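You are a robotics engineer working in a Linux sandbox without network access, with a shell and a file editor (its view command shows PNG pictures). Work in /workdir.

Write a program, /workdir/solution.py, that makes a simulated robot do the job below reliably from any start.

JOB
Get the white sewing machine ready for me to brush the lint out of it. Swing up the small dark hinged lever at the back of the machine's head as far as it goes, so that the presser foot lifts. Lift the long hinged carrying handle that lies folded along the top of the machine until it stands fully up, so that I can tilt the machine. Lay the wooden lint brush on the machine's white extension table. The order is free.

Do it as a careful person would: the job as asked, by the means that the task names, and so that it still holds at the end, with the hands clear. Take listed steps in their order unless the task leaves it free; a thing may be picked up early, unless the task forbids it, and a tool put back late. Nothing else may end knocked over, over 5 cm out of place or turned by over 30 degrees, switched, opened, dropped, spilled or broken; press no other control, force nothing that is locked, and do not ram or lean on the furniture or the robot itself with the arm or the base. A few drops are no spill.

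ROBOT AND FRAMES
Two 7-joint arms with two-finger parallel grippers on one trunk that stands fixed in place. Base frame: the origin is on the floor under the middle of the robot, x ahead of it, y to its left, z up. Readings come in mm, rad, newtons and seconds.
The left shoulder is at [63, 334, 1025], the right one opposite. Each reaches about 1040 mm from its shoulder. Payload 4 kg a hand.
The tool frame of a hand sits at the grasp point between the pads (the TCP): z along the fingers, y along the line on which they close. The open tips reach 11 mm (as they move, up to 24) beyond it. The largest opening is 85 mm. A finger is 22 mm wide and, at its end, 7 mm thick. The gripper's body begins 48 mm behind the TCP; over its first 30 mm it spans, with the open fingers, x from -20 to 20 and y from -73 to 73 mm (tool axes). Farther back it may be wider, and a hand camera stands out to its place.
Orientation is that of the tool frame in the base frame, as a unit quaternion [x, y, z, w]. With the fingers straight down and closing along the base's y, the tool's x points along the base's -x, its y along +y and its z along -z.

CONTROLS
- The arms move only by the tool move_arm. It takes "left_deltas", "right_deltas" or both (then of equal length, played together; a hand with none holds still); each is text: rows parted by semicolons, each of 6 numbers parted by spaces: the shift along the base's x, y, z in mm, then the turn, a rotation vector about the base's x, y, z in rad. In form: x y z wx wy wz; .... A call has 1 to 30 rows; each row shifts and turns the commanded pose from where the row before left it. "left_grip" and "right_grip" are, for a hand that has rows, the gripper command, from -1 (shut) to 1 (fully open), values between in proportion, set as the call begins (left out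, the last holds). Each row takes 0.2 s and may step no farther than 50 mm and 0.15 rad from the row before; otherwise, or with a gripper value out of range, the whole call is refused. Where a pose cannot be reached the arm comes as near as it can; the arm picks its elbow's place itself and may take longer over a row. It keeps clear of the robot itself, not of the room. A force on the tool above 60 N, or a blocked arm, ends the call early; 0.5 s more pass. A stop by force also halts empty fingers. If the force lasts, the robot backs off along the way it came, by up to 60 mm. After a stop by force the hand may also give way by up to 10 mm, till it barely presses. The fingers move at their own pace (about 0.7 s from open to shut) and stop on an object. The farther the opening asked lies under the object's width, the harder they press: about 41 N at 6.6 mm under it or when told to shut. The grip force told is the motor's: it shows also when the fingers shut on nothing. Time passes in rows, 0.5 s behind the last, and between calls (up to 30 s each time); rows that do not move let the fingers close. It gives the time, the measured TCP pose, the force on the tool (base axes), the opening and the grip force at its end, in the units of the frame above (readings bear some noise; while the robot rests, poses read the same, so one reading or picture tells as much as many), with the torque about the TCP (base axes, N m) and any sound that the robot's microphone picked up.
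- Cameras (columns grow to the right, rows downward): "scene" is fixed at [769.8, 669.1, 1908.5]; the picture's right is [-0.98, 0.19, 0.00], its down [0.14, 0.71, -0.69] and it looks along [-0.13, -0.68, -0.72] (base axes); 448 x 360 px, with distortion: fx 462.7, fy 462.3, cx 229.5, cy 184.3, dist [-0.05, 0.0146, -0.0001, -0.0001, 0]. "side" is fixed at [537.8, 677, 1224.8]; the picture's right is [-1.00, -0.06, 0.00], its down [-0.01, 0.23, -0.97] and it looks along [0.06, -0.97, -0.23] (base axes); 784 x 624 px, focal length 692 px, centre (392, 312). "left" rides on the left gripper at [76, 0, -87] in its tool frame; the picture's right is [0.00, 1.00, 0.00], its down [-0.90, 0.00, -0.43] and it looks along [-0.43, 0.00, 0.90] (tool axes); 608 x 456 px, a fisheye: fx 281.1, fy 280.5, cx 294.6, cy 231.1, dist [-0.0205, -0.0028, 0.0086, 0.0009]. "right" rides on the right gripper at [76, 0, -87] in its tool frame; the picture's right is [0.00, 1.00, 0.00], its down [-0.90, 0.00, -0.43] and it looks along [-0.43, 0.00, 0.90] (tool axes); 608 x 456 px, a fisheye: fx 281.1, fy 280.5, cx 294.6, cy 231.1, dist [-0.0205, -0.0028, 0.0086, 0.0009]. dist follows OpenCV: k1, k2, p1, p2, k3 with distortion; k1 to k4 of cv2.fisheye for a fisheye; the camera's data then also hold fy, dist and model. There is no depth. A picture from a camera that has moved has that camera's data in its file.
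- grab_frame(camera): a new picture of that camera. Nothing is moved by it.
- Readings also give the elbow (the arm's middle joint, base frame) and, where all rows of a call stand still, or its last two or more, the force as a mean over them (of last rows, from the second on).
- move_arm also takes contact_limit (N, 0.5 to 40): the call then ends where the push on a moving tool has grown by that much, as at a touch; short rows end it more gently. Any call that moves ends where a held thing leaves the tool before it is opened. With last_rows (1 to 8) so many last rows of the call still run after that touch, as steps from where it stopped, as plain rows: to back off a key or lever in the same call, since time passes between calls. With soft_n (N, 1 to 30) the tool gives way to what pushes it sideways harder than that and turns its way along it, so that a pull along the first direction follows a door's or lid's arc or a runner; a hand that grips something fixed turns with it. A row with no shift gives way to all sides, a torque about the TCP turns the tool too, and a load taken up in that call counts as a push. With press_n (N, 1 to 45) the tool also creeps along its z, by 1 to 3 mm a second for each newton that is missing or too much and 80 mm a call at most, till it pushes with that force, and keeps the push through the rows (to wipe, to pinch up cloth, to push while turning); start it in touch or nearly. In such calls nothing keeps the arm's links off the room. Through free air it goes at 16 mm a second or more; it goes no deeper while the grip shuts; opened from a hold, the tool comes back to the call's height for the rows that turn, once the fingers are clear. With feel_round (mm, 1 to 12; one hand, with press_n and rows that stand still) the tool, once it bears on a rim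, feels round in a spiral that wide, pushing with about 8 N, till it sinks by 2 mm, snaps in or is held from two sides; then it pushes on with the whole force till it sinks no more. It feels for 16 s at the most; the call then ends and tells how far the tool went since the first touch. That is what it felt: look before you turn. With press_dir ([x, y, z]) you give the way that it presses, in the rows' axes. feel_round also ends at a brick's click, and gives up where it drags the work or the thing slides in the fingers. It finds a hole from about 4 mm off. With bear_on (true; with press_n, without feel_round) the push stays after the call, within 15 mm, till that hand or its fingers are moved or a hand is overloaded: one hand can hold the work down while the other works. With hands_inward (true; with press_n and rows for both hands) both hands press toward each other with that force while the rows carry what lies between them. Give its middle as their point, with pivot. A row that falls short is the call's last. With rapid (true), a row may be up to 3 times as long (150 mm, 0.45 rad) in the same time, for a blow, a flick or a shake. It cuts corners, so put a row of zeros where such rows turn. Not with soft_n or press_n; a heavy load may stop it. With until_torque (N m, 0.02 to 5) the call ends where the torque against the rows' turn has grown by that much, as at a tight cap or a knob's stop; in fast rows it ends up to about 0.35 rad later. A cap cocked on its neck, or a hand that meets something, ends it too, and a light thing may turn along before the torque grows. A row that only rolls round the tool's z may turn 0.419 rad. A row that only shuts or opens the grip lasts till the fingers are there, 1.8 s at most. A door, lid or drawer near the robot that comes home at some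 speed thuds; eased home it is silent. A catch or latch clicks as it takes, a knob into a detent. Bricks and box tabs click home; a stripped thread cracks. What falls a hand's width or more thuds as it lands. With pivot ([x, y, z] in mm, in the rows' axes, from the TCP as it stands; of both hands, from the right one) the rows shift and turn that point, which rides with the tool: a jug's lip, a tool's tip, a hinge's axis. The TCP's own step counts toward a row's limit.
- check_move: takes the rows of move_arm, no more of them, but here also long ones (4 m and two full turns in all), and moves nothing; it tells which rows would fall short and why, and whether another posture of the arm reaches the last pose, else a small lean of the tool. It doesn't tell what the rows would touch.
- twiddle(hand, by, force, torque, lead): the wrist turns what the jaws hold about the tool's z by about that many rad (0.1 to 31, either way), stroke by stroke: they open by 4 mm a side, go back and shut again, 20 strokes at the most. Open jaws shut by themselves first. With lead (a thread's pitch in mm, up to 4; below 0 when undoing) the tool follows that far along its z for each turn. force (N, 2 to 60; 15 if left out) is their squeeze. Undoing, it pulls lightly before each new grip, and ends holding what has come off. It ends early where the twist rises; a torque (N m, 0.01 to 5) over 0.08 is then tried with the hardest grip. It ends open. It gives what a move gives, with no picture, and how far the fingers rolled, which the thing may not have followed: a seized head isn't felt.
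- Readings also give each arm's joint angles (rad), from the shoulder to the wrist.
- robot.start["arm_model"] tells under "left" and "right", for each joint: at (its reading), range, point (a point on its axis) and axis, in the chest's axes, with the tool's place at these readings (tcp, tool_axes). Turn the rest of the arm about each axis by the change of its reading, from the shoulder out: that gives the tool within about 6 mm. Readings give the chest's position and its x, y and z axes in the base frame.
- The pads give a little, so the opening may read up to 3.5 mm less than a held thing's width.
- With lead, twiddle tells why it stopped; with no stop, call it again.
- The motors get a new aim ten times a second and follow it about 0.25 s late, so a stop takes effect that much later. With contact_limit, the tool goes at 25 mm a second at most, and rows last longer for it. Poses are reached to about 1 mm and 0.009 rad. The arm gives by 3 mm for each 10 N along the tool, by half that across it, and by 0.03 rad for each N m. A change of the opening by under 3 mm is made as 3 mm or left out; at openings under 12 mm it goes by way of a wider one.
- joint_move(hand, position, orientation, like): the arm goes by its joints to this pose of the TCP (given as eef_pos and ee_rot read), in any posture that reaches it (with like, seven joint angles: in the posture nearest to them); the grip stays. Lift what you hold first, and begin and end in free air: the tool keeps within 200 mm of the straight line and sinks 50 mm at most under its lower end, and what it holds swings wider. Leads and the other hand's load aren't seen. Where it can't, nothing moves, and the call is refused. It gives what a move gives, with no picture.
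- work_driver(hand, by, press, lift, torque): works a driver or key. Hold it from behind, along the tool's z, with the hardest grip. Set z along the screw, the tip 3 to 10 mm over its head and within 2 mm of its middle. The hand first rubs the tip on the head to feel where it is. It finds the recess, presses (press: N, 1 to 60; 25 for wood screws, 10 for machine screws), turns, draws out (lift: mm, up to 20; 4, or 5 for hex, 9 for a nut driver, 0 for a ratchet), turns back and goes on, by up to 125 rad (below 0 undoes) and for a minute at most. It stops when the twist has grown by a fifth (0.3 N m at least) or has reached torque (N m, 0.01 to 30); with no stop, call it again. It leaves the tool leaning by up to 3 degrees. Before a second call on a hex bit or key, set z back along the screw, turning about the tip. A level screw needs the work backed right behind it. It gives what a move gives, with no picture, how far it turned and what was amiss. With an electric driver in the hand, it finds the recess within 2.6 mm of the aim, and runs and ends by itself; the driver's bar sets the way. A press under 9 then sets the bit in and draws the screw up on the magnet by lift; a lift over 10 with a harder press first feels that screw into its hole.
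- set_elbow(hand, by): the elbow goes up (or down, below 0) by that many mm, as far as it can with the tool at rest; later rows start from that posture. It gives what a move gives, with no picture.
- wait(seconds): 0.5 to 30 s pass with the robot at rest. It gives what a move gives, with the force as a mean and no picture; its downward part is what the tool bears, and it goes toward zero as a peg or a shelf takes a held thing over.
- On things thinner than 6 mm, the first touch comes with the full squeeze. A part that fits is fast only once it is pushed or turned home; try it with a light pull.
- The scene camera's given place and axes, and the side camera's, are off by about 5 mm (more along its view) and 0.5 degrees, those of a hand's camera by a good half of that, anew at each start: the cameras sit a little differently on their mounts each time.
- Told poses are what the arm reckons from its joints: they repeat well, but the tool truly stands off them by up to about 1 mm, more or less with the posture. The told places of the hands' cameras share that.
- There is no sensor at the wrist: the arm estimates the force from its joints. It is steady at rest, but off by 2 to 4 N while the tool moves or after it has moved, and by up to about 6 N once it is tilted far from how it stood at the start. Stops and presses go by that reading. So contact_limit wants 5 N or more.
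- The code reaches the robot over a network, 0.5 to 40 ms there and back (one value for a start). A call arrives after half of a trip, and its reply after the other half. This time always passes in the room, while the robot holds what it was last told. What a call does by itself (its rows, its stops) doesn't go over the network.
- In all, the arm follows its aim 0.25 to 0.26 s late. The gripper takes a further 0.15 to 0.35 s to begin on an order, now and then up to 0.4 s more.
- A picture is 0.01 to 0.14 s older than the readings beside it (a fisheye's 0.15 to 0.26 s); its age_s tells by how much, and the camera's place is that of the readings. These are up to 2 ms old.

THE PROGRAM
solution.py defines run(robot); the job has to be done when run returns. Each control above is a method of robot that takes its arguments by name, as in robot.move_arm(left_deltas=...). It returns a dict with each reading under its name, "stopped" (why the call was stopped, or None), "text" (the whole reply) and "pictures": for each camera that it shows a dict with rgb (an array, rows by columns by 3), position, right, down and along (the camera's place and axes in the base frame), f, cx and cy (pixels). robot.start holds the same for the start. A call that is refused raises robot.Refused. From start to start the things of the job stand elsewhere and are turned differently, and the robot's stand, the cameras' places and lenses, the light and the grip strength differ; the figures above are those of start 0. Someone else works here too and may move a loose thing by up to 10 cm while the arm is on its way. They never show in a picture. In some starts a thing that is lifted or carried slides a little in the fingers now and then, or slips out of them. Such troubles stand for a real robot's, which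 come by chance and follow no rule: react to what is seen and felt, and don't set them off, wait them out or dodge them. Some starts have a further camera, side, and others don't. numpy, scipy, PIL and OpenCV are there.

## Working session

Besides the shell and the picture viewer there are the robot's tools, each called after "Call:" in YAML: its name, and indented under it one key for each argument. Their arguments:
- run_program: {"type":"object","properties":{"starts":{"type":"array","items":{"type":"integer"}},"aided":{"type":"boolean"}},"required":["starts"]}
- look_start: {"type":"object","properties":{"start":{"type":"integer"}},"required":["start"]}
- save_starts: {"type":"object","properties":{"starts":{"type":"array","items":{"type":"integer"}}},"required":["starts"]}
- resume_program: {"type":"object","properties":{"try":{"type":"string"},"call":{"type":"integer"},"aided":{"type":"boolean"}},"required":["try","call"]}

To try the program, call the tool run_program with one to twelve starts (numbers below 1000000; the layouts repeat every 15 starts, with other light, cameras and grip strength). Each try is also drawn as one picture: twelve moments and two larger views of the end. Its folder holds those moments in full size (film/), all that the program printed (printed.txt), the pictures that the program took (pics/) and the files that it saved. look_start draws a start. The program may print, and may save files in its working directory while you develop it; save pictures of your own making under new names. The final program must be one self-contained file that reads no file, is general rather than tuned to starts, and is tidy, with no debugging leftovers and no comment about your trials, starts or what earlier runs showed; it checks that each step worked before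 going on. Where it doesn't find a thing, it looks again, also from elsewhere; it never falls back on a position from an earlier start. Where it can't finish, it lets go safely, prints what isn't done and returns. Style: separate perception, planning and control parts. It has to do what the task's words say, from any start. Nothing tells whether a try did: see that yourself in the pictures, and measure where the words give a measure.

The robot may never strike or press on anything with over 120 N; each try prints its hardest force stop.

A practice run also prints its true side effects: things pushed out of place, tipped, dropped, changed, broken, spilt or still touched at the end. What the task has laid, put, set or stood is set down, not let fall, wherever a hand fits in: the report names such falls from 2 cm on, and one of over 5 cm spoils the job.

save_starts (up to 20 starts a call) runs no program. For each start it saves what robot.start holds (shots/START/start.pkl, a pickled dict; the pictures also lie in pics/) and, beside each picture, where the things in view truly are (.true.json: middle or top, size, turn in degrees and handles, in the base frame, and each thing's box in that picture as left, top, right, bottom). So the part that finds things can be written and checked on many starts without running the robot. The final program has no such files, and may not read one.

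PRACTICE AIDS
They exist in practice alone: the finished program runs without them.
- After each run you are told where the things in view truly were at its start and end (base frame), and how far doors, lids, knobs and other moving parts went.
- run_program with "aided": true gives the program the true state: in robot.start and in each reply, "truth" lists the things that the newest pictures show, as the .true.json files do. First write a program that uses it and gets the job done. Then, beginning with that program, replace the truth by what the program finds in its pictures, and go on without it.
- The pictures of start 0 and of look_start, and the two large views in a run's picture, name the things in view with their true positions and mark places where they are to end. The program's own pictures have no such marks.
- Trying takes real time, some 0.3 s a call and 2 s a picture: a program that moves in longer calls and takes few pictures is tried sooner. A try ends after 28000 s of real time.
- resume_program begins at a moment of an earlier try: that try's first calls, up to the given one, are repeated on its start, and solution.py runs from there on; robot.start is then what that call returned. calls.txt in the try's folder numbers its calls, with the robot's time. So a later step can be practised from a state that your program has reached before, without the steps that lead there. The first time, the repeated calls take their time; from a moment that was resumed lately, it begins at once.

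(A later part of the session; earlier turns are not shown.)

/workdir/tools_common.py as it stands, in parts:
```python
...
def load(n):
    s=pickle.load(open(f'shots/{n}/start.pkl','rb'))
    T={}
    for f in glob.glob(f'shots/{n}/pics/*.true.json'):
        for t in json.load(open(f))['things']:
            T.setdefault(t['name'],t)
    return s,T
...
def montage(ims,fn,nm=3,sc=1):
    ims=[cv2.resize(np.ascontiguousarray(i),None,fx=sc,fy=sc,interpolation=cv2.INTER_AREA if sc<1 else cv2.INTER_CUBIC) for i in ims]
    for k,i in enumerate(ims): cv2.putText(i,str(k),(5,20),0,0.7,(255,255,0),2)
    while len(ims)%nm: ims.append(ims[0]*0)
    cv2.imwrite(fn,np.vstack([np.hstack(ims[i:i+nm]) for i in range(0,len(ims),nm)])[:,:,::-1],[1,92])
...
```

```bash
cd /workdir && cat dev/p3_plan.py dev/p4_plan.py
```

```text
# ======================================================================================
# Planning
# ======================================================================================

FULL_OPENING = 85.0


def finger_reach(opening):
    """How far the tips stand beyond the TCP: their linkage moves them out as they shut."""
    return np.sqrt(57.0 ** 2 - (opening / 2 - 5.2) ** 2) - 32.0


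def hand_balls(opening):
    """Balls (x, y, z, radius; tool frame) that cover the two pads, and the rest of the hand."""
    half, tip, shut = opening / 2, finger_reach(opening), 1 - opening / FULL_OPENING
    joint = np.array([half + 25.5, tip - 51])
    knuckle = np.array([62 - 7 * shut ** 2, -87 + 24 * shut])
    pads, rest = [], []
    for sx, sy in product((-1, 1), repeat=2):
        pads += [(7 * sx, sy * (half + 4), tip - back, 5) for back in (4, 16, 28)]
        rest.append((12 * sx, sy * (half + 8), tip - 45, 8))
        rest += [(8 * sx, sy * y, z, 8) for y, z in np.linspace(joint, knuckle, 4)]
    rest += [(0, 0, -70, 24), (84, 0, -104, 26), (52, 0, -118, 14), (-42, 0, -103, 28)]
    rest += [(58, y, -153, 28) for y in (-25, 25)]
    rest += [(0, 0, z, 42) for z in np.linspace(-112, -275, 6)]
    return np.array(pads, float), np.array(rest, float)


def placed(balls, points, axes):
    """Balls of the tool frame at each of several tool poses."""
    middles = points[:, None] + balls[:, :3] @ np.swapaxes(axes, 1, 2)
    return np.dstack([middles, np.broadcast_to(balls[:, 3], middles.shape[:2])])


class Arm:
    """Kinematics of one arm. Postures come in batches, as rows of seven joint angles."""

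    TURN_WEIGHT = 300.0

    def __init__(self, start, hand):
        model = start["arm_model"][hand]
        chest_axes, chest = np.array(start["chest axes"]), np.array(start["chest position"])
        self.zero = np.array(model["at"])
        self.low, self.high = np.array(model["range"]).T
        self.joints = np.array(model["point"]) @ chest_axes + chest
        self.joint_axes = unit(np.array(model["axis"]) @ chest_axes)
        self.tcp = np.array(model["tcp"]) @ chest_axes + chest
        self.tool = Rotation.from_matrix((np.array(model["tool_axes"]) @ chest_axes).T).as_matrix()
        self.shoulder = self.joints[1]

    def chain(self, postures):
        """Joint points, joint axes, TCP and tool axes of each posture."""
        axes, shift = np.tile(np.eye(3), (len(postures), 1, 1)), np.zeros((len(postures), 3))
        joints, joint_axes = [], []
        for point, axis, angles in zip(self.joints, self.joint_axes, (postures - self.zero).T):
            joints.append(axes @ point + shift)
            joint_axes.append(axes @ axis)
            axes = axes @ turn(np.outer(angles, axis))
            shift = joints[-1] - axes @ point
        return (np.stack(joints, 1), np.stack(joint_axes, 1),
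                axes @ self.tcp + shift, axes @ self.tool)

    def pose(self, posture):
        _, _, points, axes = self.chain(posture[None])
        return Pose(points[0], axes[0])

    def track(self, postures, points, axes, rounds):
        """Least joint motion to the tool poses, as the robot's own rows do it; and the miss."""
        for left in range(rounds, -1, -1):
            joints, joint_axes, tcp, tool = self.chain(postures)
            error = np.hstack([(points - tcp) / self.TURN_WEIGHT, turn_between(tool, axes)])
            if not left:
                return postures, np.linalg.norm(error, axis=1) * self.TURN_WEIGHT
            sweep = np.cross(joint_axes, tcp[:, None] - joints) / self.TURN_WEIGHT
            slope = np.dstack([sweep, joint_axes])
            normal = np.swapaxes(slope, 1, 2) @ slope + 1e-3 * np.eye(6)
            step = (slope @ np.linalg.solve(normal, error[..., None]))[..., 0]
            postures = postures + step / np.maximum(1, 2 * np.abs(step).max(1, keepdims=True))

    def seeds(self, pose):
        """Elbow-up guesses for a pose, with the elbow and the wrist set in several ways."""
        wrist = pose.point - pose.axes[:, 2] * np.linalg.norm(self.tcp - self.joints[5])
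        dx, dy, _ = wrist - self.shoulder
        swing = np.arctan2(dy, dx) * np.sign(self.joint_axes[0, 2])
        return np.array([[swing + lean, 0.7, 0.0, 1.3, roll, bend, 0.0] for lean, (roll, bend)
                         in product((-0.6, 0.0, 0.6), ((0.8, 1.2), (-0.8, 1.2),
                                                       (0.8, -1.2), (-0.8, -1.2)))])

    def slack(self, postures):
        """How far the joint nearest to an end of its range is from that end."""
        return np.minimum(postures - self.low, self.high - postures).min(-1)

    def balls(self, postures, opening):
        """Balls over the pads, the rest of the hand and the arm's links, for each posture."""
        joints, _, points, axes = self.chain(postures)
        middles = np.concatenate([np.linspace(joints[:, 1], joints[:, 3], 8, axis=1)[:, 1:],
                                  np.linspace(joints[:, 3], joints[:, 5], 8, axis=1)[:, 1:]], 1)
        radii = np.concatenate([np.full(7, 62.0), np.linspace(60, 50, 7)])
        links = np.dstack([middles, np.broadcast_to(radii, middles.shape[:2])])
        pads, rest = hand_balls(opening)
        return placed(pads, points, axes), placed(rest, points, axes), links


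def gap_to_boxes(middles, radii, boxes):
    outside = np.maximum(boxes[:, 0] - middles[..., None, :], middles[..., None, :] - boxes[:, 1])
    distance = np.linalg.norm(np.maximum(outside, 0), axis=-1) + np.minimum(outside.max(-1), 0)
    return (distance.min(-1) - radii).min(-1)


def gap_to_balls(balls, others):
    distance = np.linalg.norm(balls[..., None, :3] - others[:, :3], axis=-1) - others[:, 3]
    return (distance.min(-1) - balls[..., 3]).min(-1)


def string_of_balls(a, b, count, radius):
    return np.column_stack([np.linspace(a, b, count), np.full(count, radius)])


class Room:
    """What one arm has to keep off: the desk, the machine and the rest of the robot."""

    def __init__(self, machine, robot_balls, worked=None):
        self.machine = machine
        parts = {"lever": self._lever_balls(machine.lever),
                 "handle": self._handle_balls(machine.handle)}
        own = np.vstack([balls for name, balls in parts.items() if name != worked])
        own[:, :3] = machine.to_base(own[:, :3])
        self.balls = np.vstack([own, robot_balls])

    @staticmethod
    def _lever_balls(angle):
        rod = swung(LEVER_ROD, LEVER_HINGE, angle)
        return string_of_balls(rod[0], rod[-1], 5, 7)

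    @staticmethod
    def _handle_balls(angle):
        middle, half = swung(BAR_MIDDLE, HANDLE_HINGE, angle), X * (BAR_HALF[0] + 10)
        return string_of_balls(middle - half, middle + half, 12, 15)

    def gap(self, balls, clutter=0.0):
        """Least free space round each set of balls, with clutter so high on the desk."""
        own = self.machine.to_own(balls[..., :3])
        return np.min([gap_to_boxes(own, balls[..., 3], MACHINE_BOXES),
                       gap_to_balls(balls, self.balls),
                       (own[..., 2] - balls[..., 3]).min(-1) - clutter], axis=0)


# A stroke is the tool's way through one step: a dict of named legs in their order. The arm
# travels by its joints to the first pose, and goes from there on straight lines.
Leg = namedtuple("Leg", "poses opening")
Plan = namedtuple("Plan", "hand posture stroke")

STAND_OFF = 100.0
HANDLE_FORK = 46.0
HANDLE_PLAY = HANDLE_FORK / 2 - BAR_HALF[2]
RELEASE_OPENING = 50.0


def survey_strokes(machine):
    """Places behind the head from which a hand's camera sees lever, handle and table."""
    for point, heading, dip in (([-70, 190, 290], -50, 12), ([10, 210, 290], -80, 12),
                                ([-130, 150, 310], -30, 20), ([110, 200, 290], -115, 12)):
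        pose = machine.pose(Pose(np.array(point, float), tool_axes(heading, dip)))
        yield {"ready": Leg([pose], FULL_OPENING)}


def lever_strokes(machine):
    """One open finger slips in behind the lever, and the edge of its pad lifts it."""
    for (heading, dip, roll), side in product(((30, 20, 15), (40, 20, 15), (25, 15, 30)), (1, -1)):
        axes = tool_axes(-90 + side * (90 - heading), dip, side * roll)
        edge = axes @ [11, side * FULL_OPENING / 2, finger_reach(FULL_OPENING) - 17]
        arc = [machine.pose(Pose(swung(LEVER_UNDERSIDE, LEVER_HINGE, angle) - edge, axes))
               for angle in np.append(np.linspace(0, LEVER_TRAVEL - 0.08, 8), LEVER_TRAVEL + 0.08)]
        behind = shifted(arc[0], 14 * side * arc[0].axes[:, 1] - 8 * Z)
        under = shifted(arc[-2], -10 * Z)
        yield {"ready": Leg([backed(behind, STAND_OFF)], FULL_OPENING),
               "enter": Leg([behind], FULL_OPENING),
               "swing": Leg(arc[:-1], FULL_OPENING),
               "seat": Leg(arc[-1:], FULL_OPENING),
               "leave": Leg([under, backed(under, STAND_OFF)], FULL_OPENING)}


def handle_strokes(machine):
    """The fingers fork the bar loosely and turn with it; the lower pad does the lifting."""
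    for heading, side in product((40, 55, 30, 75), (1, -1)):
        axes = tool_axes(-90 + side * (90 - heading), 0, -90 * side)
        tips = BAR_MIDDLE - 55 * side * X - heading / 20 * Y
        tcp = tips - finger_reach(HANDLE_FORK) * axes[:, 2]

        def fork(angle, lift):
            return machine.pose(Pose(swung(tcp + lift * Z, HANDLE_HINGE, angle),
                                     turn(X * angle) @ axes))

        nearly_up = HANDLE_TRAVEL - 0.08
        first = min(machine.handle, nearly_up)
        around, free = fork(first, 0), fork(HANDLE_TRAVEL, 0)
        yield {"ready": Leg([backed(around, STAND_OFF)], FULL_OPENING),
               "enter": Leg([around], HANDLE_FORK),
               "swing": Leg([fork(angle, HANDLE_PLAY)
                             for angle in np.linspace(first, nearly_up, 15)], HANDLE_FORK),
               "seat": Leg([fork(HANDLE_TRAVEL, HANDLE_PLAY + 7)], HANDLE_FORK),
               "leave": Leg([free, backed(free, STAND_OFF)], HANDLE_FORK)}


Grip = namedtuple("Grip", "cost heading dip lean along opening")


def brush_grips(brush):
    """Ways to pinch the brush across its back. Steep, square and central ones cost least."""
    for way, skew, dip, lean, along, opening in product(
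            (0, 180), (0, -15, 15, -30, 30, -45, 45), (80, 65, 52, 42, 35, 30),
            (0, -20, 20, -35, 35), (0, -15, -30), (FULL_OPENING, 55.0)):
        if abs(skew) <= 15 or opening == FULL_OPENING:
            cost = ((80 - dip) / 5 + abs(skew) / 2 + abs(lean) / 1.2 + abs(along) / 3
                    + (FULL_OPENING - opening) / 6)
            yield Grip(cost, np.degrees(brush.yaw) + way + skew, dip, lean, along, opening)


def gripping(grip, foot, heading, lean):
    """Tool pose whose pads pinch a thing that lies at foot, just clear of the surface."""
    lengthwise = tool_axes(heading, 0)[:, 2]
    axes = turn(lengthwise * np.radians(lean)) @ tool_axes(heading, grip.dip)
    corners = [[sx * 11, sy * (opening / 2 + 7), finger_reach(opening)] for sx, sy, opening
               in product((-1, 1), (-1, 1), np.linspace(BRUSH_WIDTH, grip.opening, 4))]
    height = 4.0 - (np.array(corners) @ axes[2]).min()
    pinched = foot + 0.7 * BRUSH_HEIGHT * Z
    return Pose(pinched + axes[:, 2] * (height - 0.7 * BRUSH_HEIGHT) / axes[2, 2], axes)


def pick_legs(brush, grip):
    lengthwise = np.array([np.cos(brush.yaw), np.sin(brush.yaw), 0])
    lengthwise *= np.sign(lengthwise @ tool_axes(grip.heading, 0)[:, 2])
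    grasp = gripping(grip, brush.foot + grip.along * lengthwise, grip.heading, grip.lean)
    near = shifted(backed(grasp, 25), 30 * Z)
    return {"ready": Leg([shifted(backed(near, 60), 35 * Z)], FULL_OPENING),
            "near": Leg([near], grip.opening),
            "grasp": Leg([grasp], grip.opening)}


def place_legs(machine, grip, spot, heading):
    foot = machine.to_base(spot) + grip.along * tool_axes(heading, 0)[:, 2]
    down = gripping(grip, foot, heading, grip.lean)
    return {"cross": Leg([shifted(down, 18 * Z)], 0.0),
            "lower": Leg([down], 0.0),
            "leave": Leg([shifted(backed(down, 25), 30 * Z),
                          shifted(backed(down, 85), 65 * Z)], RELEASE_OPENING)}


def carry_legs(machine, grasp, over):
    """Low over the desk up to the table's rim, and only there up to the table's height."""
    start, end = machine.to_own(grasp.point), machine.to_own(over.point)
    if start[2] > TABLE_TOP:
        return {"lift": Leg([shifted(grasp, 18 * Z)], 0.0)}
    beside = np.array([end[0], MACHINE_BOXES[-1, 1, 1] + 105, start[2] + 35])
    return {"lift": Leg([shifted(grasp, 35 * Z)], 0.0),
            "carry": Leg([Pose(machine.to_base(beside), over.axes)], 0.0),
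            "rise": Leg([Pose(machine.to_base([*beside[:2], end[2] + 12]), over.axes)], 0.0)}


class Planner:
    """Chooses the hand, the stroke and the arm's posture, and finds free ways between postures."""

    WRIST_RANGE = (270.0, 728.0)
    JOINT_SLACK = 0.1
    LINK_GAP = 15.0
    TRAVEL_GAP = 30.0
    CLUTTER = 30.0

    def __init__(self, start):
        self.arms = {hand: Arm(start, hand) for hand in HANDS}
        self.random = np.random.default_rng(0)

    def parked(self, hand):
        """The arm folded up in front of its own shoulder, turned a little outward."""
        arm = self.arms[hand]
        outward = 0.35 * np.sign(arm.shoulder[1] * arm.joint_axes[0, 2])
        return np.array([outward, -0.3, 0.0, 1.7, 0.0, 1.0, 0.0])

    def room(self, hand, machine, worked=None, other_posture=None):
        other = other_hand(hand)
        posture = self.parked(other) if other_posture is None else other_posture
        balls = [part[0] for part in self.arms[other].balls(posture[None], FULL_OPENING)]
        balls.append(string_of_balls(self.arms[other].shoulder - 280 * Z,
                                     self.arms[other].shoulder, 5, 60))
        balls.append(string_of_balls([-20, 0, 750], [-20, 0, 1600], 15, 60))
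        return Room(machine, np.vstack(balls), worked)

    def stretch(self, hand, legs):
        """Least and greatest distance from the shoulder to the wrist along the legs."""
        arm = self.arms[hand]
        length = np.linalg.norm(arm.tcp - arm.joints[5])
        spans = [np.linalg.norm(backed(pose, length).point - arm.shoulder)
                 for leg in legs.values() for pose in leg.poses]
        return min(spans), max(spans)

    def in_reach(self, hand, legs):
        least, most = self.stretch(hand, legs)
        return self.WRIST_RANGE[0] < least and most < self.WRIST_RANGE[1]

    @staticmethod
    def samples(legs):
        """Close-set poses along the legs, each with its opening."""
        last = None
        for leg in legs.values():
            for pose in leg.poses:
                steps = [pose] if last is None else between(last, pose, step_count(last, pose, 25, 0.15))
                yield from ((step, leg.opening) for step in steps)
                last = pose

    def hand_is_clear(self, room, legs, margin):
        return all(room.gap(placed(np.vstack(hand_balls(opening)), pose.point[None],
                                   pose.axes[None]), -margin)[0] > margin
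                   or self._only_pads_are_close(room, pose, opening, margin)
                   for pose, opening in self.samples(legs))

    @staticmethod
    def _only_pads_are_close(room, pose, opening, margin):
        pads, rest = (placed(balls, pose.point[None], pose.axes[None]) for balls in hand_balls(opening))
        return room.gap(pads)[0] > 0 and room.gap(rest)[0] > margin

    def plans(self, hand, room, stroke, now):
        """Postures from which the arm can follow the whole stroke, the handiest first."""
        arm, samples = self.arms[hand], list(self.samples(stroke))
        first = samples[0][0]
        starts, _ = arm.track(np.vstack([now, arm.seeds(first)]), *first, rounds=25)
        starts = (starts + np.pi) % (2 * np.pi) - np.pi
        postures, slack, gap = starts, np.full(len(starts), 0.5), np.full(len(starts), 80.0)
        for pose, opening in samples:
            moved, miss = arm.track(postures, *pose, rounds=3)
            slack = np.minimum(slack, arm.slack(moved))
            gap = np.minimum(gap, room.gap(arm.balls(moved, opening)[2], self.CLUTTER))
            good = ((miss < 1.5) & (np.abs(moved - postures).max(1) < 0.7)
                    & (slack > self.JOINT_SLACK) & (gap > self.LINK_GAP))
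            if not good.any():
                return []
            starts, postures, slack, gap = starts[good], moved[good], slack[good], gap[good]
        cost = np.linalg.norm(starts - now, axis=1) - 3 * slack - gap / 40
        return [Plan(hand, starts[i], stroke) for i in np.argsort(cost)[:2]]

    def machine_plans(self, machine, strokes, worked, postures, hands):
        """Plans for strokes at the machine; hands are tried in the order given."""
        for stroke, hand in product(strokes, hands):
            room = self.room(hand, machine, worked)
            if self.in_reach(hand, stroke) and self.hand_is_clear(room, stroke, 4):
                yield from self.plans(hand, room, stroke, postures[hand])

    def brush_plans(self, machine, brush, postures, hands):
        """Plans that pick the brush up and lay it on the free part of the extension table."""
        options = []
        rooms = {hand: self.room(hand, machine) for hand in hands}
        tools = {hand: self.arms[hand].pose(postures[hand]) for hand in hands}
        for grip in brush_grips(brush):
            pick = pick_legs(brush, grip)
            ready = pick["ready"].poses[0]
            for hand in (hand for hand in hands if self.in_reach(hand, pick)):
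                strain = max(0, self.stretch(hand, pick)[1] - 680) / 8
                way = np.linalg.norm(ready.point - tools[hand].point)
                spin = np.linalg.norm(turn_between(tools[hand].axes, ready.axes))
                options.append((grip.cost + strain + min(way / 60, 4) + 3 * spin, hand, grip, pick))
        for _, hand, grip, pick in sorted(options, key=lambda option: option[0]):
            room, now = rooms[hand], postures[hand]
            if self.hand_is_clear(room, pick, 6) and self.plans(hand, room, pick, now):
                for stroke in self._deliveries(machine, hand, room, grip, pick):
                    yield from self.plans(hand, room, stroke, now)

    def _deliveries(self, machine, hand, room, grip, pick):
        """Whole strokes for one pick. The hand turns as little as it can against the arm."""
        grasp, shoulder = pick["grasp"].poses[0], self.arms[hand].shoulder
        picked_at = grip.heading - bearing(grasp.point - shoulder)
        picked_at = np.clip((picked_at + 180) % 360 - 180, -120, 120)
        for rimward, extra in product((15, 60), (0, -25, 25, -50, 50, -80, 80, -120, 120)):
            spot = TABLE_FREE_MIDDLE + rimward * Y
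            heading = bearing(machine.to_base(spot) - shoulder) + picked_at + extra
            place = place_legs(machine, grip, spot, heading)
            stroke = {**pick, **carry_legs(machine, grasp, place["cross"].poses[0]), **place}
            if self.in_reach(hand, stroke) and self.hand_is_clear(room, stroke, 6):
                yield stroke

    def route(self, hand, room, start, goal):
        """Postures that lead from start to goal through free air, or None."""
        arm = self.arms[hand]

        def gaps(postures):
            return room.gap(np.concatenate(arm.balls(postures, FULL_OPENING), 1), self.CLUTTER)

        end_gaps = gaps(np.array([start, goal])) - 3

        def is_free(stops):
            way = np.vstack([np.linspace(a, b, 2 + int(np.abs(b - a).max() / 0.04))
                             for a, b in zip(stops, stops[1:])])
            from_ends = np.abs(way[:, None] - [start, goal]).max(-1)
            needed = np.minimum((end_gaps + 40 * from_ends).min(1), self.TRAVEL_GAP)
            return (gaps(way) >= needed).all()

        if is_free([start, goal]):
            return [goal]
        for spread in np.linspace(0.1, 0.9, 150):
            via = start + self.random.uniform(0.2, 0.8) * (goal - start)
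            via += self.random.normal(0, spread, 7)
            if arm.slack(via) > self.JOINT_SLACK and is_free([start, via, goal]):
                return [via, goal]
        return None


def other_hand(hand):
    return HANDS[1 - HANDS.index(hand)]


def bearing(direction):
    return np.degrees(np.arctan2(direction[1], direction[0]))


def step_count(a, b, longest, widest):
    """Steps from pose a to pose b, none longer or turning wider than given."""
    return int(np.ceil(max(np.linalg.norm(b.point - a.point) / longest,
                           np.linalg.norm(turn_between(a.axes, b.axes)) / widest, 1e-6)))
```

```bash
cd /workdir && cat dev/p5_control.py dev/p9_debug.py dev/t5.py
```

```text
# ======================================================================================
# Control
# ======================================================================================

class Setback(Exception):
    """An attempt did not work out; the hand is clear again and the step may be retried."""


class Body:
    """The robot's controls, in terms of poses."""

    MAX_ROWS = 30

    def __init__(self, robot):
        self.robot, self.reading = robot, robot.start

    def pose(self, hand):
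        return Pose(np.array(self.reading[f"{hand}_eef_pos"]),
                    Rotation.from_quat(self.reading[f"{hand}_ee_rot"]).as_matrix())

    def postures(self):
        return {hand: np.array(self.reading[f"{hand}_joint angles"]) for hand in HANDS}

    def opening(self, hand):
        return self.reading[f"{hand}_width"]

    def look(self, camera):
        if camera in HANDS:
            self.reading = self.robot.wait(seconds=0.5)
        return View(self.robot.grab_frame(camera=camera)["pictures"][camera])

    def grip(self, hand, opening):
        self._play(hand, [np.zeros(6)], opening)

    def move(self, hand, leg, step=15.0, feel=None):
        """Follows a leg in rows of at most step mm; False if something stopped it early."""
        rows, last = [], self.pose(hand)
        for pose in leg.poses:
            count = step_count(last, pose, step, 0.07)
            change = np.append(pose.point - last.point, turn_between(last.axes, pose.axes))
            rows += [change / count] * count
            last = pose
        options = {} if feel is None else {"contact_limit": feel}
        return all(self._play(hand, rows[i:i + self.MAX_ROWS], leg.opening, **options)
                   for i in range(0, len(rows), self.MAX_ROWS))

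    def _play(self, hand, rows, opening, **options):
        options[f"{hand}_deltas"] = "; ".join(" ".join(f"{v:.5f}" for v in row) for row in rows)
        options[f"{hand}_grip"] = float(2 * opening / FULL_OPENING - 1)
        self.reading = self.robot.move_arm(**options)
        return not self.reading["stopped"]

    def move_joints(self, hand, pose, posture):
        """Goes to a pose by the joints; False if the robot declines or is stopped."""
        try:
            self.reading = self.robot.joint_move(
                hand=hand, position=pose.point.tolist(), like=posture.tolist(),
                orientation=Rotation.from_matrix(pose.axes).as_quat().tolist())
        except self.robot.Refused:
            return False
        return not self.reading["stopped"]


class Job:
    """The three steps, each one checked by sight and retried if it did not work."""

    ATTEMPTS = 5
    BUMP = 12.0
    TOUCH = 5.0

    def __init__(self, robot):
        self.body, self.planner = Body(robot), Planner(robot.start)
        self.start_pictures = robot.start["pictures"]
        self.fixed_cameras = [name for name in self.start_pictures if name not in HANDS]
        self.machine, self.hand = None, "right"
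        self.survey_view = None
        self.brush_is_laid = False

    # ----- the whole job

    def undone(self):
        """The steps that are not known to be done, by what is still amiss."""
        machine, steps = self.machine, {}
        if machine is None or machine.lever < LEVER_TRAVEL - ANGLE_TOLERANCE:
            steps["the presser foot lever is not fully up"] = self.raise_lever
        if machine is None or machine.handle < HANDLE_TRAVEL - ANGLE_TOLERANCE:
            steps["the carrying handle is not fully up"] = self.raise_handle
        if not self.brush_is_laid:
            steps["the lint brush does not lie on the extension table"] = self.lay_brush
        return steps

    def do(self):
        self.locate_machine()
        self.survey()
        for _ in range(2):
            if self.undone():
                for step in self.undone().values():
                    self.persist(step)
                self.survey()

    def persist(self, step):
        for _ in range(self.ATTEMPTS):
            try:
                return step()
            except Setback as setback:
                print(f"Setback: {setback}.")

    # ----- getting about

    def hands(self):
        return [self.hand, other_hand(self.hand)]

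    def travel(self, hand, goal, pose=None):
        """Takes an arm to a posture through free air; False if no way is found."""
        arm = self.planner.arms[hand]
        postures = self.body.postures()
        room = self.planner.room(hand, self.machine, other_posture=postures[other_hand(hand)])
        route = self.planner.route(hand, room, postures[hand], goal)
        if route is None:
            return False
        stops = np.vstack([np.linspace(a, b, 2 + int(np.abs(b - a).max() / 1.2))[1:]
                           for a, b in zip([postures[hand]] + route, route)])
        poses = [arm.pose(stop) for stop in stops[:-1]] + [pose or arm.pose(goal)]
        return all(self.body.move_joints(hand, *stop) for stop in zip(poses, stops))

    def park(self, hand):
        parked = self.planner.parked(hand)
        return np.abs(self.body.postures()[hand] - parked).max() < 0.2 or self.travel(hand, parked)

    def get_ready(self, plans, purpose):
        """Goes to the start of the first plan that can be reached, and returns its stroke."""
        for plan in islice(plans, 8):
            if (self.park(other_hand(plan.hand))
                    and self.travel(plan.hand, plan.posture, plan.stroke["ready"].poses[0])):
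                self.hand = plan.hand
                return plan.stroke
        raise Setback(f"no arm finds a free way to {purpose}")

    def get_ready_at_machine(self, strokes, part):
        plans = self.planner.machine_plans(self.machine, strokes, part,
                                           self.body.postures(), self.hands())
        return self.get_ready(plans, f"the {part}")

    def withdraw(self, first_shift, opening):
        eased = shifted(self.body.pose(self.hand), first_shift)
        self.body.move(self.hand, Leg([eased, backed(eased, STAND_OFF)], opening), 8)

    # ----- looking

    def locate_machine(self):
        self.machine = find_machine([View(self.start_pictures[name]) for name in self.fixed_cameras])

    def survey(self):
        """Looks the machine over from close by, from further places if need be."""
        for stroke in survey_strokes(self.machine):
            try:
                self.get_ready_at_machine([stroke], "machine")
                self.body.grip(self.hand, FULL_OPENING)
                view = self.read_machine()
            except Setback:
                continue
            self.brush_is_laid = lies_on_table(self.machine, find_brush(self.machine, view))
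            return
        raise Setback("the machine cannot be made out from close by")

    def read_machine(self):
        view = self.body.look(self.hand)
        machine = read_machine(self.machine, view)
        if machine is None:
            raise Setback("the machine is not where it was seen before")
        self.machine = machine
        return view

    # ----- the hinged parts

    def raise_lever(self):
        self.swing_up("lever", lever_strokes)
        if self.machine.lever < LEVER_TRAVEL - ANGLE_TOLERANCE:
            raise Setback("the lever did not stay fully up")

    def raise_handle(self):
        self.swing_up("handle", handle_strokes)
        if self.machine.handle < HANDLE_TRAVEL - ANGLE_TOLERANCE:
            raise Setback("the handle did not stay fully up")

    def swing_up(self, part, strokes):
        """Aims by a close look, swings the part up, eases it against its stop and looks again."""
        body = self.body
        self.get_ready_at_machine(strokes(self.machine), part)
        self.read_machine()
        stroke = self.get_ready_at_machine(strokes(self.machine), part)
        if not body.move(self.hand, stroke["enter"], 4, self.BUMP):
            body.move(self.hand, Leg(stroke["ready"].poses, stroke["enter"].opening), 8)
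        elif not body.move(self.hand, stroke["swing"], 4, self.BUMP):
            self.withdraw(-6 * Z, stroke["swing"].opening)
        else:
            body.move(self.hand, stroke["seat"], 0.6, self.TOUCH)
            body.move(self.hand, stroke["leave"], 8)
        body.grip(self.hand, FULL_OPENING)
        self.read_machine()

    # ----- the brush

    def search_brush(self):
        for camera in [self.hand] + self.fixed_cameras + [other_hand(self.hand)]:
            brush = find_brush(self.machine, self.body.look(camera))
            if brush is not None:
                return brush
        raise Setback("the brush is nowhere to be seen")

    def lay_brush(self):
        brush = self.search_brush()
        if not lies_on_table(self.machine, brush):
            stroke = self.pick_brush(brush)
            self.deliver_brush(stroke)
            brush = self.search_brush()
        self.brush_is_laid = lies_on_table(self.machine, brush)
        if not self.brush_is_laid:
            raise Setback("the brush did not end up well on the table")

    def get_ready_at_brush(self, brush):
        plans = self.planner.brush_plans(self.machine, brush, self.body.postures(), self.hands())
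        return self.get_ready(plans, "the brush")

    def holds_brush(self):
        return 0.5 * BRUSH_WIDTH < self.body.opening(self.hand) < 1.6 * BRUSH_WIDTH

    def pick_brush(self, brush):
        body = self.body
        self.get_ready_at_brush(brush)
        brush = self.search_brush()
        stroke = self.get_ready_at_brush(brush)
        body.move(self.hand, stroke["near"])
        if not same_place(brush, find_brush(self.machine, body.look(self.hand))):
            trouble = "the brush is no longer where it was"
        elif not body.move(self.hand, stroke["grasp"], 4, self.BUMP):
            trouble = "the fingers met something beside the brush"
        else:
            body.grip(self.hand, 0.0)
            if self.holds_brush():
                return stroke
            trouble = "the fingers missed the brush"
            body.grip(self.hand, stroke["grasp"].opening)
        body.move(self.hand, stroke["near"])
        body.move(self.hand, stroke["ready"])
        raise Setback(trouble)

    def deliver_brush(self, stroke):
        body = self.body
        for name, step, feel in (("lift", 6, None), ("carry", 14, None), ("rise", 10, None),
                                 ("cross", 10, None)):
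            if name in stroke and not (body.move(self.hand, stroke[name], step, feel)
                                       and self.holds_brush()):
                raise Setback("the brush slipped")
        down = stroke["lower"].poses[0]
        body.move(self.hand, Leg([shifted(down, -8 * Z)], 0.0), 1.0, self.TOUCH)
        body.grip(self.hand, RELEASE_OPENING)
        body.move(self.hand, stroke["leave"], 10)
        body.grip(self.hand, FULL_OPENING)


def run(robot):
    job = Job(robot)
    try:
        job.do()
    except (Setback, robot.Refused) as reason:
        print(f"Giving up: {reason}.")
    for shortfall in job.undone():
        print(f"Not done: {shortfall}.")

# ---------------- development only: logging wrapper
import pickle as _pickle, time as _time
TRUTH={}
_run=run
_LOG=[]
def _log(*a): _LOG.append(' '.join(str(x) for x in a))
class _Spy:
    def __init__(s,r):
        s.r=r; s.start=r.start; s.Refused=r.Refused; s.shots=[]; s.last=r.start; s.n=0; s.note(r.start); s.peak=0
    def note(s,r):
        t=r.get('truth') or []
        for x in (t['things'] if isinstance(t,dict) else t): TRUTH[x['name']]=x
    def __getattr__(s,name):
        def call(**k):
            import inspect
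            who='/'.join(f.function for f in inspect.stack(0)[1:9] if f.function not in('<genexpr>','_play','run','do','persist','call'))
            try: r=getattr(s.r,name)(**k)
            except s.Refused as x:
                _log('REFUSED',name,who,x,k.get('hand'),np.round(k.get('position',0)),np.round(k.get('like',0),2),'from',s.last.get(k.get('hand','left')+'_joint angles')); print('refused',name); raise
            s.n+=1; s.note(r)
            if name=='grab_frame':
                c=k['camera']; s.shots.append(dict(r['pictures'][c],cam=c,who=who,truth={a:TRUTH.get(a) for a in('carrying handle','presser foot lever','lint brush')},read={a:v for a,v in s.last.items() if a not in('pictures','truth','arm_model')}))
                _log(s.n,'shot',len(s.shots)-1,c,who)
            else:
                s.last=r
                if name!='wait':
                    h=k.get('hand') or ('left' if 'left_deltas' in k else 'right')
                    ex='dq %.2f'%np.abs(np.array(k['like'])-r[h+'_joint angles']).max() if 'like' in k else ''
                    s.peak=max(s.peak,np.linalg.norm(r[h+'_ft_force']))
                    _log(s.n,r['time'],h,who[:45],r[h+'_eef_pos'],'F',r[h+'_ft_force'],'w',r[h+'_width'],ex,r.get('heard',''),r['stopped'] or '')
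            return r
        return call
def run(robot):
    spy=_Spy(robot)
    try: _run(spy)
    finally:
        _pickle.dump(spy.shots,open('shots.pkl','wb')); _pickle.dump(robot.start,open('start.pkl','wb')); open('log.txt','w').write('\n'.join(_LOG)+'\npeak %.1f\n'%spy.peak)
import sys,time; sys.path[:0]=['.']
from tools_common import load, pickle, ortho, glob
exec(open('dev/p1_model.py').read()+open('dev/p2a_view.py').read())
np.set_printoptions(precision=2,suppress=True,linewidth=200)
tool=lambda r,h: Pose(np.array(r[h+'_eef_pos']),Rotation.from_quat(r[h+'_ee_rot']).as_matrix())
res=[];offs=[];ag=[]
for n in range(20):
    s,T=load(n)
    for h in HANDS:
        v=View(s['pictures'][h]); t=tool(s,h); o=camera_offset(v,t)
        if o is None: print(n,h,None); continue
        v.position+=t.axes@o; e=finger_edges(t,v.position); tg,nm,f=snap(v,e,5); ag.append(agreement(v,e))
        r=((tg-v.pixels(e.points))*nm).sum(1)*v.pixel_size(e.points); r[~f]=np.nan; res.append(r); offs.append(o)
print(np.mean(offs,0),np.std(offs,0),np.min(ag),np.mean(ag)); print(np.nanmedian(res,0).reshape(-1,8)); print(np.nanstd(res,0).reshape(-1,8).mean(1))
for d in ['005_start1','005_start7']:
  for s in pickle.load(open(f'runs/{d}/shots.pkl','rb'))[:6]:
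    h=s['cam']; t=tool(s['read'],h); v=View(s); print(h,camera_offset(v,t),(v.position-t.point)@t.axes)
```

```bash
cd /workdir && cat > dev/t6.py <<'EOF'
import sys; sys.path[:0]=['.']
from tools_common import *
S=pickle.load(open('runs/005_start7/shots.pkl','rb'))
print([(i,s['cam'],s['who'][:25]) for i,s in enumerate(S)])
montage([s['rgb'] for s in S],'v/a.jpg',3,1)
EOF
python dev/t6.py; cat runs/005_start7/log.txt | cut -c1-170
```

```text
[(0, 'right', 'look/read_machine/survey/'), (1, 'right', 'look/read_machine/swing_u'), (2, 'right', 'look/read_machine/swing_u'), (3, 'right', 'look/read_machine/swing_u'), (4, 'right', 'look/read_machine/swing_u'), (5, 'right', 'look/search_brush/lay_bru'), (6, 'right', 'look/search_brush/pick_br'), (7, 'right', 'look/pick_brush/lay_brush'), (8, 'right', 'look/search_brush/lay_bru'), (9, 'right', 'look/read_machine/survey/')]
1 4.2 left move_joints/travel/park/get_ready/get_ready_a [535.8, 227.0, 1250.1] F [-0.6, 0.4, -1.5] w 85.1 dq 0.02  
2 8.3 left move_joints/travel/park/get_ready/get_ready_a [430.8, 464.0, 1251.9] F [-2.2, 0.5, -2.0] w 85.1 dq 0.01  
3 10.9 right move_joints/travel/get_ready/get_ready_at_mac [490.6, -482.9, 1106.0] F [0.8, 0.5, -1.3] w 85.1 dq 0.02  
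4 13.5 right move_joints/travel/get_ready/get_ready_at_mac [680.0, -259.6, 1039.6] F [-0.7, 2.7, 1.9] w 85.1 dq 0.01  
5 14.2 right grip/survey/<module>/_run_code [679.9, -260.2, 1039.9] F [-0.9, 3.0, 1.6] w 85.1   
7 shot 0 right look/read_machine/survey/<module>/_run_code
8 19.4 right move_joints/travel/get_ready/get_ready_at_mac [698.8, -232.2, 1010.7] F [0.8, 2.0, 0.5] w 85.1 dq 0.02  
9 21.4 right move_joints/travel/get_ready/get_ready_at_mac [682.6, -349.6, 907.9] F [1.5, 1.1, 2.6] w 85.1 dq 0.14  
11 shot 1 right look/read_machine/swing_up/raise_lever
12 23.5 right move_joints/travel/get_ready/get_ready_at_mac [682.8, -349.5, 907.9] F [0.6, 2.2, 1.9] w 85.1 dq 0.06  
13 29.0 right move/swing_up/raise_lever [762.5, -396.5, 872.3] F [1.1, 1.7, 0.5] w 85.1   
14 34.7 right move/swing_up/raise_lever [772.2, -348.0, 929.6] F [2.4, 1.8, 0.9] w 85.1  click 
15 38.0 right move/swing_up/raise_lever [771.6, -347.0, 934.7] F [-0.1, -0.8, 0.7] w 85.1   stopped in row 14 (right hand): the force on the tool changed by as much as wa
16 41.5 right move/swing_up/raise_lever [689.9, -300.4, 953.7] F [1.2, 1.2, 1.0] w 85.1   
17 42.2 right grip/swing_up/raise_lever [690.2, -300.5, 953.5] F [1.2, 1.2, 0.9] w 85.1   
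19 shot 2 right look/read_machine/swing_up/raise_lever
20 46.8 right move_joints/travel/get_ready/get_ready_at_mac [795.5, -321.3, 1021.8] F [-1.4, 2.7, -0.6] w 85.1 dq 0.02  
22 shot 3 right look/read_machine/swing_up/raise_handle
23 48.7 right move_joints/travel/get_ready/get_ready_at_mac [795.3, -321.4, 1021.7] F [-1.8, 3.2, 0.3] w 85.1 dq 0.01  
24 54.4 right move/swing_up/raise_handle [872.8, -386.2, 1022.0] F [-0.3, 1.1, 1.8] w 46.4   
25 60.9 right move/swing_up/raise_handle [872.9, -450.3, 1088.6] F [0.8, 1.4, 0.4] w 46.4   
26 61.8 right move/swing_up/raise_handle [872.8, -456.7, 1087.8] F [2.3, 3.0, 0.0] w 46.4   
27 64.7 right move/swing_up/raise_handle [872.4, -461.3, 1087.3] F [1.6, 5.1, 2.3] w 46.4   stopped in row 12 (right hand): the force on the tool changed by as much as wa
28 68.2 right move/swing_up/raise_handle [795.6, -445.0, 1149.6] F [1.6, 0.6, 1.0] w 46.4   
29 69.5 right grip/swing_up/raise_handle [795.6, -445.0, 1149.6] F [1.3, 0.7, 1.3] w 85.1   
31 shot 4 right look/read_machine/swing_up/raise_handle
33 shot 5 right look/search_brush/lay_brush/<module>
34 74.2 right move_joints/travel/get_ready/get_ready_at_bru [777.0, -343.1, 1212.3] F [2.9, 1.3, 0.3] w 85.1 dq 0.00  
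35 77.3 right move_joints/travel/get_ready/get_ready_at_bru [809.9, -184.1, 912.0] F [0.5, 0.6, 0.3] w 85.1 dq 0.01  
37 shot 6 right look/search_brush/pick_brush/lay_brush
38 79.5 right move_joints/travel/get_ready/get_ready_at_bru [810.0, -184.1, 912.2] F [0.5, 0.5, 0.4] w 85.1 dq 0.01  
39 81.4 right move/pick_brush/lay_brush [839.4, -206.1, 829.9] F [0.6, 2.6, 1.4] w 85.1   
41 shot 7 right look/pick_brush/lay_brush/<module>
42 85.7 right move/pick_brush/lay_brush [851.8, -215.0, 779.3] F [1.7, 2.4, 0.9] w 85.1   
43 87.8 right grip/pick_brush/lay_brush [851.7, -215.0, 779.2] F [1.7, 2.8, 0.4] w 22.0   
44 89.7 right move/deliver_brush/lay_brush [851.3, -215.5, 815.0] F [0.7, 1.2, 0.6] w 22.0   
45 94.2 right move/deliver_brush/lay_brush [581.6, -249.3, 815.2] F [0.8, 0.5, 1.1] w 22.0   
46 96.3 right move/deliver_brush/lay_brush [580.3, -249.6, 890.6] F [1.8, -0.3, 1.4] w 22.0   
47 101.2 right move/deliver_brush/lay_brush [580.4, -467.3, 877.0] F [2.2, -0.2, 0.6] w 22.0   
48 106.1 right move/deliver_brush/lay_brush [580.0, -467.1, 858.9] F [1.5, -0.7, 2.2] w 22.0   stopped in row 22 (right hand): the force on the tool changed by as much as
49 107.2 right grip/deliver_brush/lay_brush [580.0, -467.1, 858.8] F [1.6, -0.8, 1.7] w 49.5   
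50 110.9 right move/deliver_brush/lay_brush [554.6, -421.9, 991.9] F [2.6, 0.5, 0.6] w 49.5   
51 112.2 right grip/deliver_brush/lay_brush [554.6, -421.8, 991.9] F [2.6, 0.4, 0.6] w 85.1   
53 shot 8 right look/search_brush/lay_brush/<module>
54 115.7 right move_joints/travel/get_ready/get_ready_at_mac [680.1, -259.4, 1040.0] F [0.8, 1.4, 1.4] w 85.1 dq 0.02  
55 116.4 right grip/survey/<module>/_run_code [679.9, -259.9, 1039.9] F [0.7, 1.5, 1.5] w 85.1   
57 shot 9 right look/read_machine/survey/<module>/_run_code
peak 5.8
```

View /workdir/v/a.jpg

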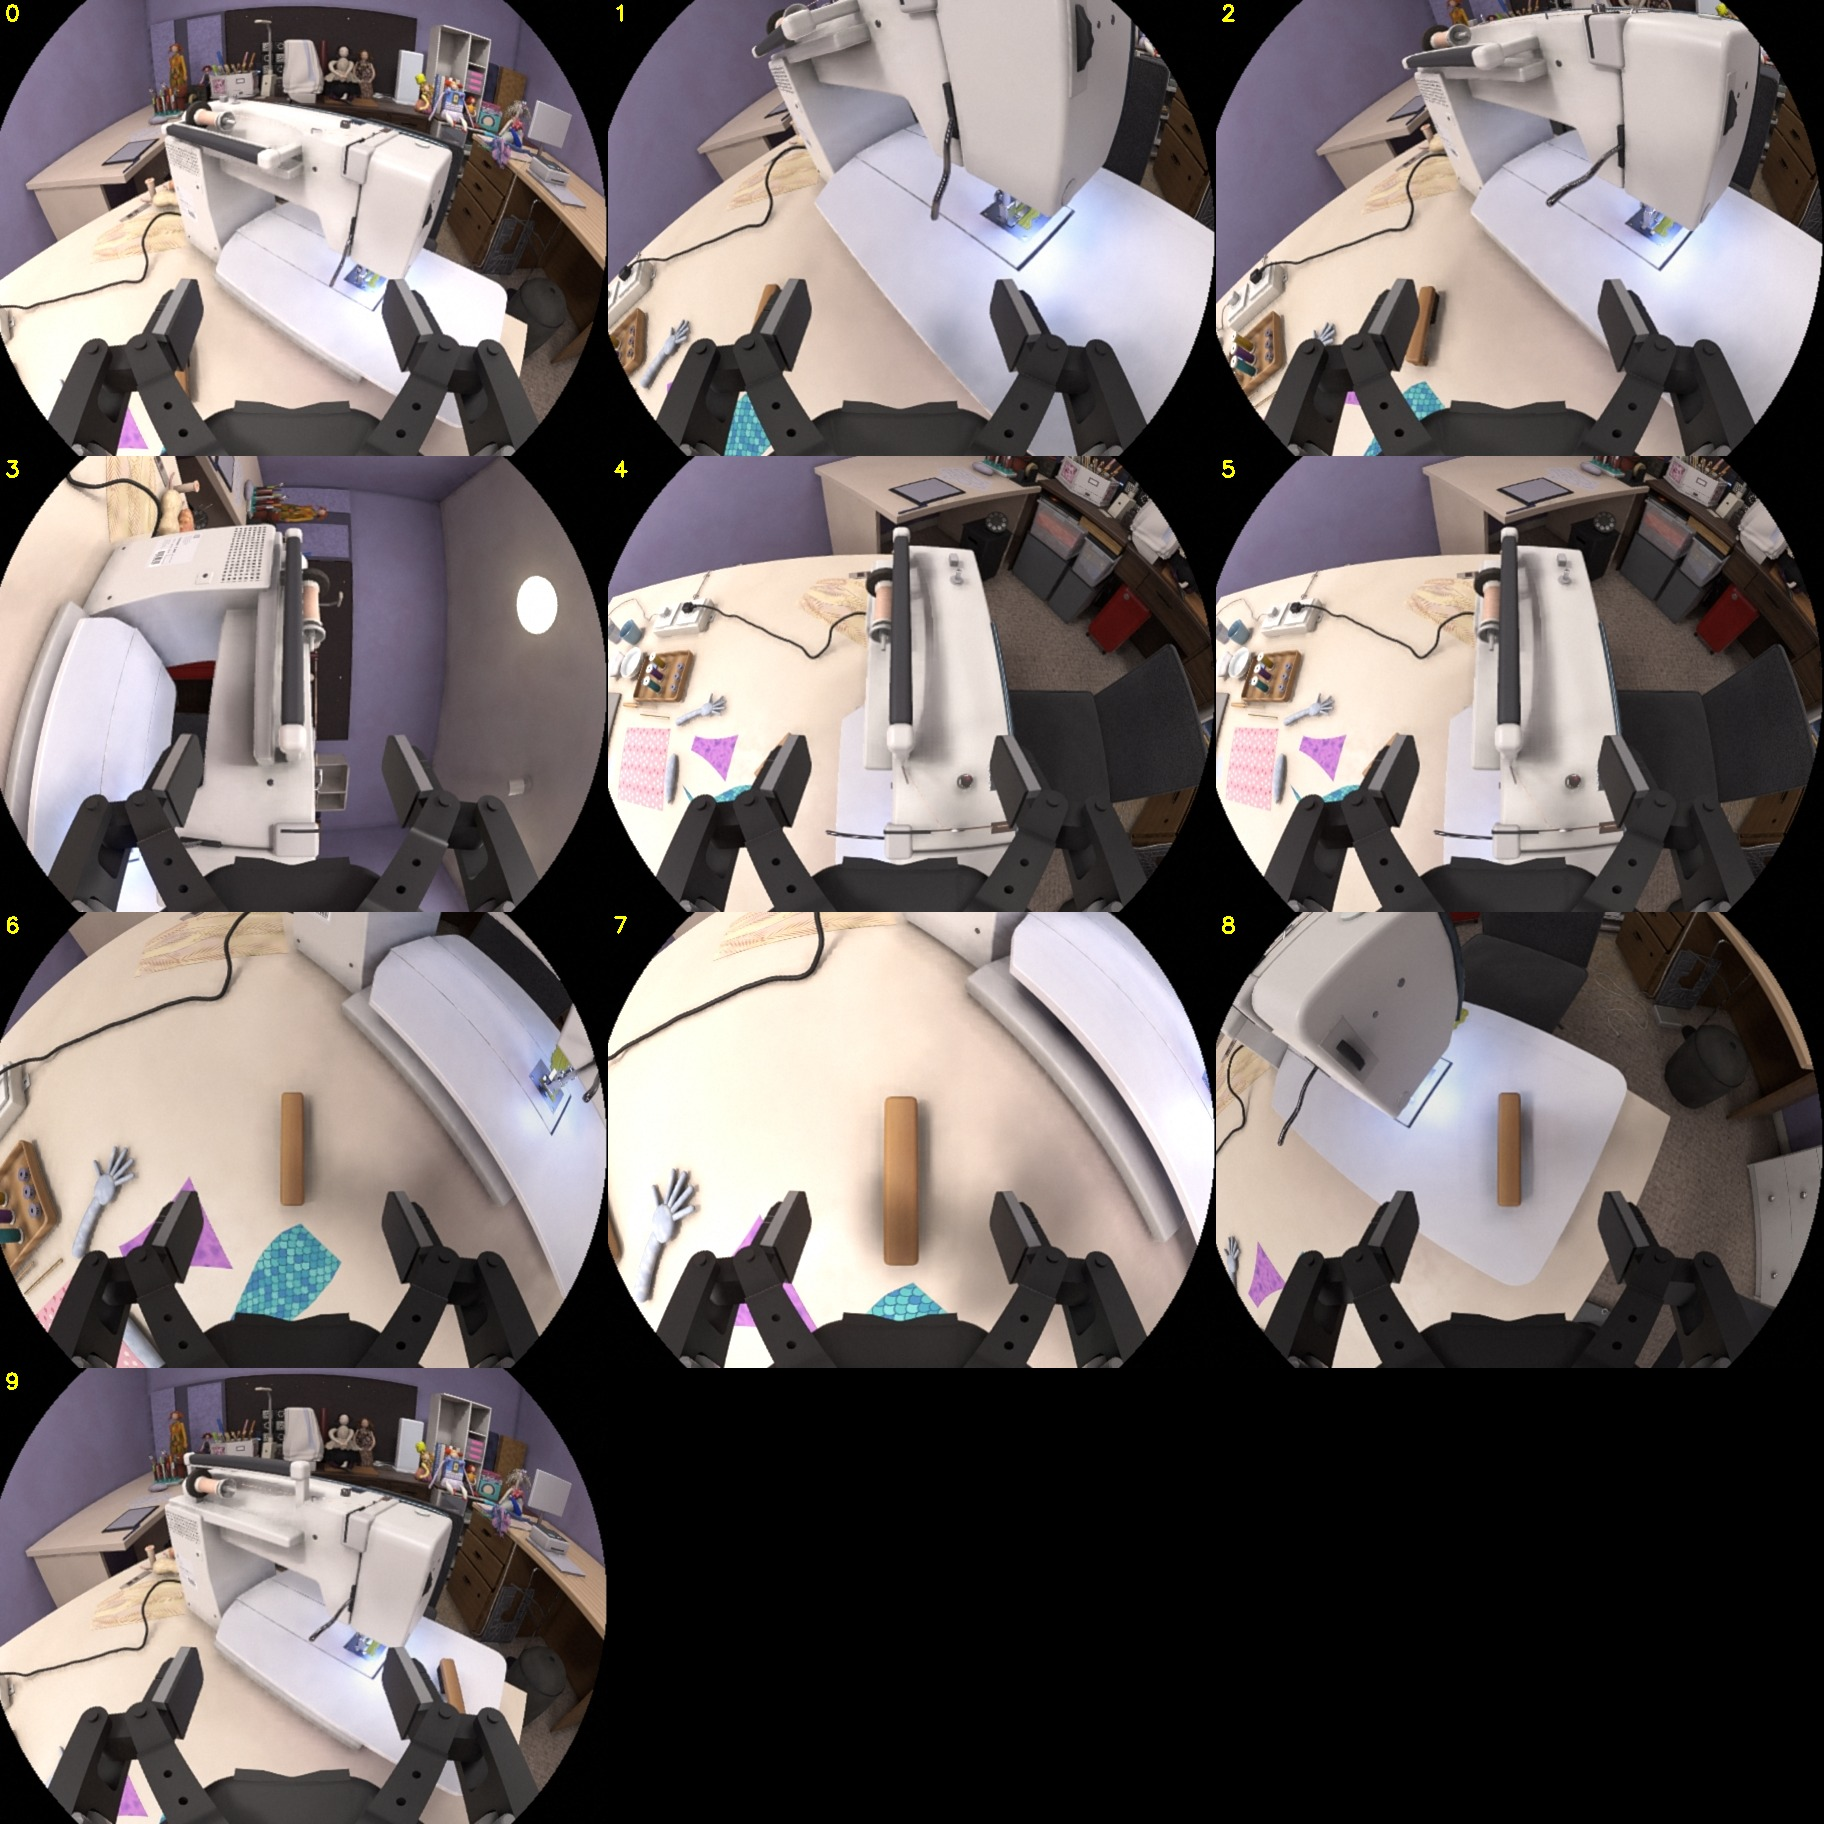

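```bash
cd /workdir && cat > dev/t6.py <<'EOF'
import sys; sys.path[:0]=['.']
from tools_common import *
S=pickle.load(open('runs/005_start7/shots.pkl','rb'))
a=cv2.resize(S[0]['rgb'][80:350,150:490],None,fx=4,fy=4,interpolation=cv2.INTER_CUBIC)
cv2.imwrite('v/a.jpg',a[:,:,::-1],[1,92])
for d in ['002_start0','003_start0','004_start0','005_start1']:
    S=pickle.load(open(f'runs/{d}/shots.pkl','rb'))
    print(d,len(S),S[0].keys())
EOF
python dev/t6.py
```

```text
002_start0 15 dict_keys(['position', 'right', 'down', 'along', 'f', 'cx', 'cy', 'fy', 'dist', 'model', 'age_s', 'rgb', 'cam', 'truth', 'read'])
003_start0 18 dict_keys(['position', 'right', 'down', 'along', 'f', 'cx', 'cy', 'fy', 'dist', 'model', 'age_s', 'rgb', 'cam', 'truth', 'read'])
004_start0 9 dict_keys(['position', 'right', 'down', 'along', 'f', 'cx', 'cy', 'fy', 'dist', 'model', 'age_s', 'rgb', 'cam', 'truth', 'read'])
005_start1 13 dict_keys(['position', 'right', 'down', 'along', 'f', 'cx', 'cy', 'fy', 'dist', 'model', 'age_s', 'rgb', 'cam', 'who', 'truth', 'read'])
```

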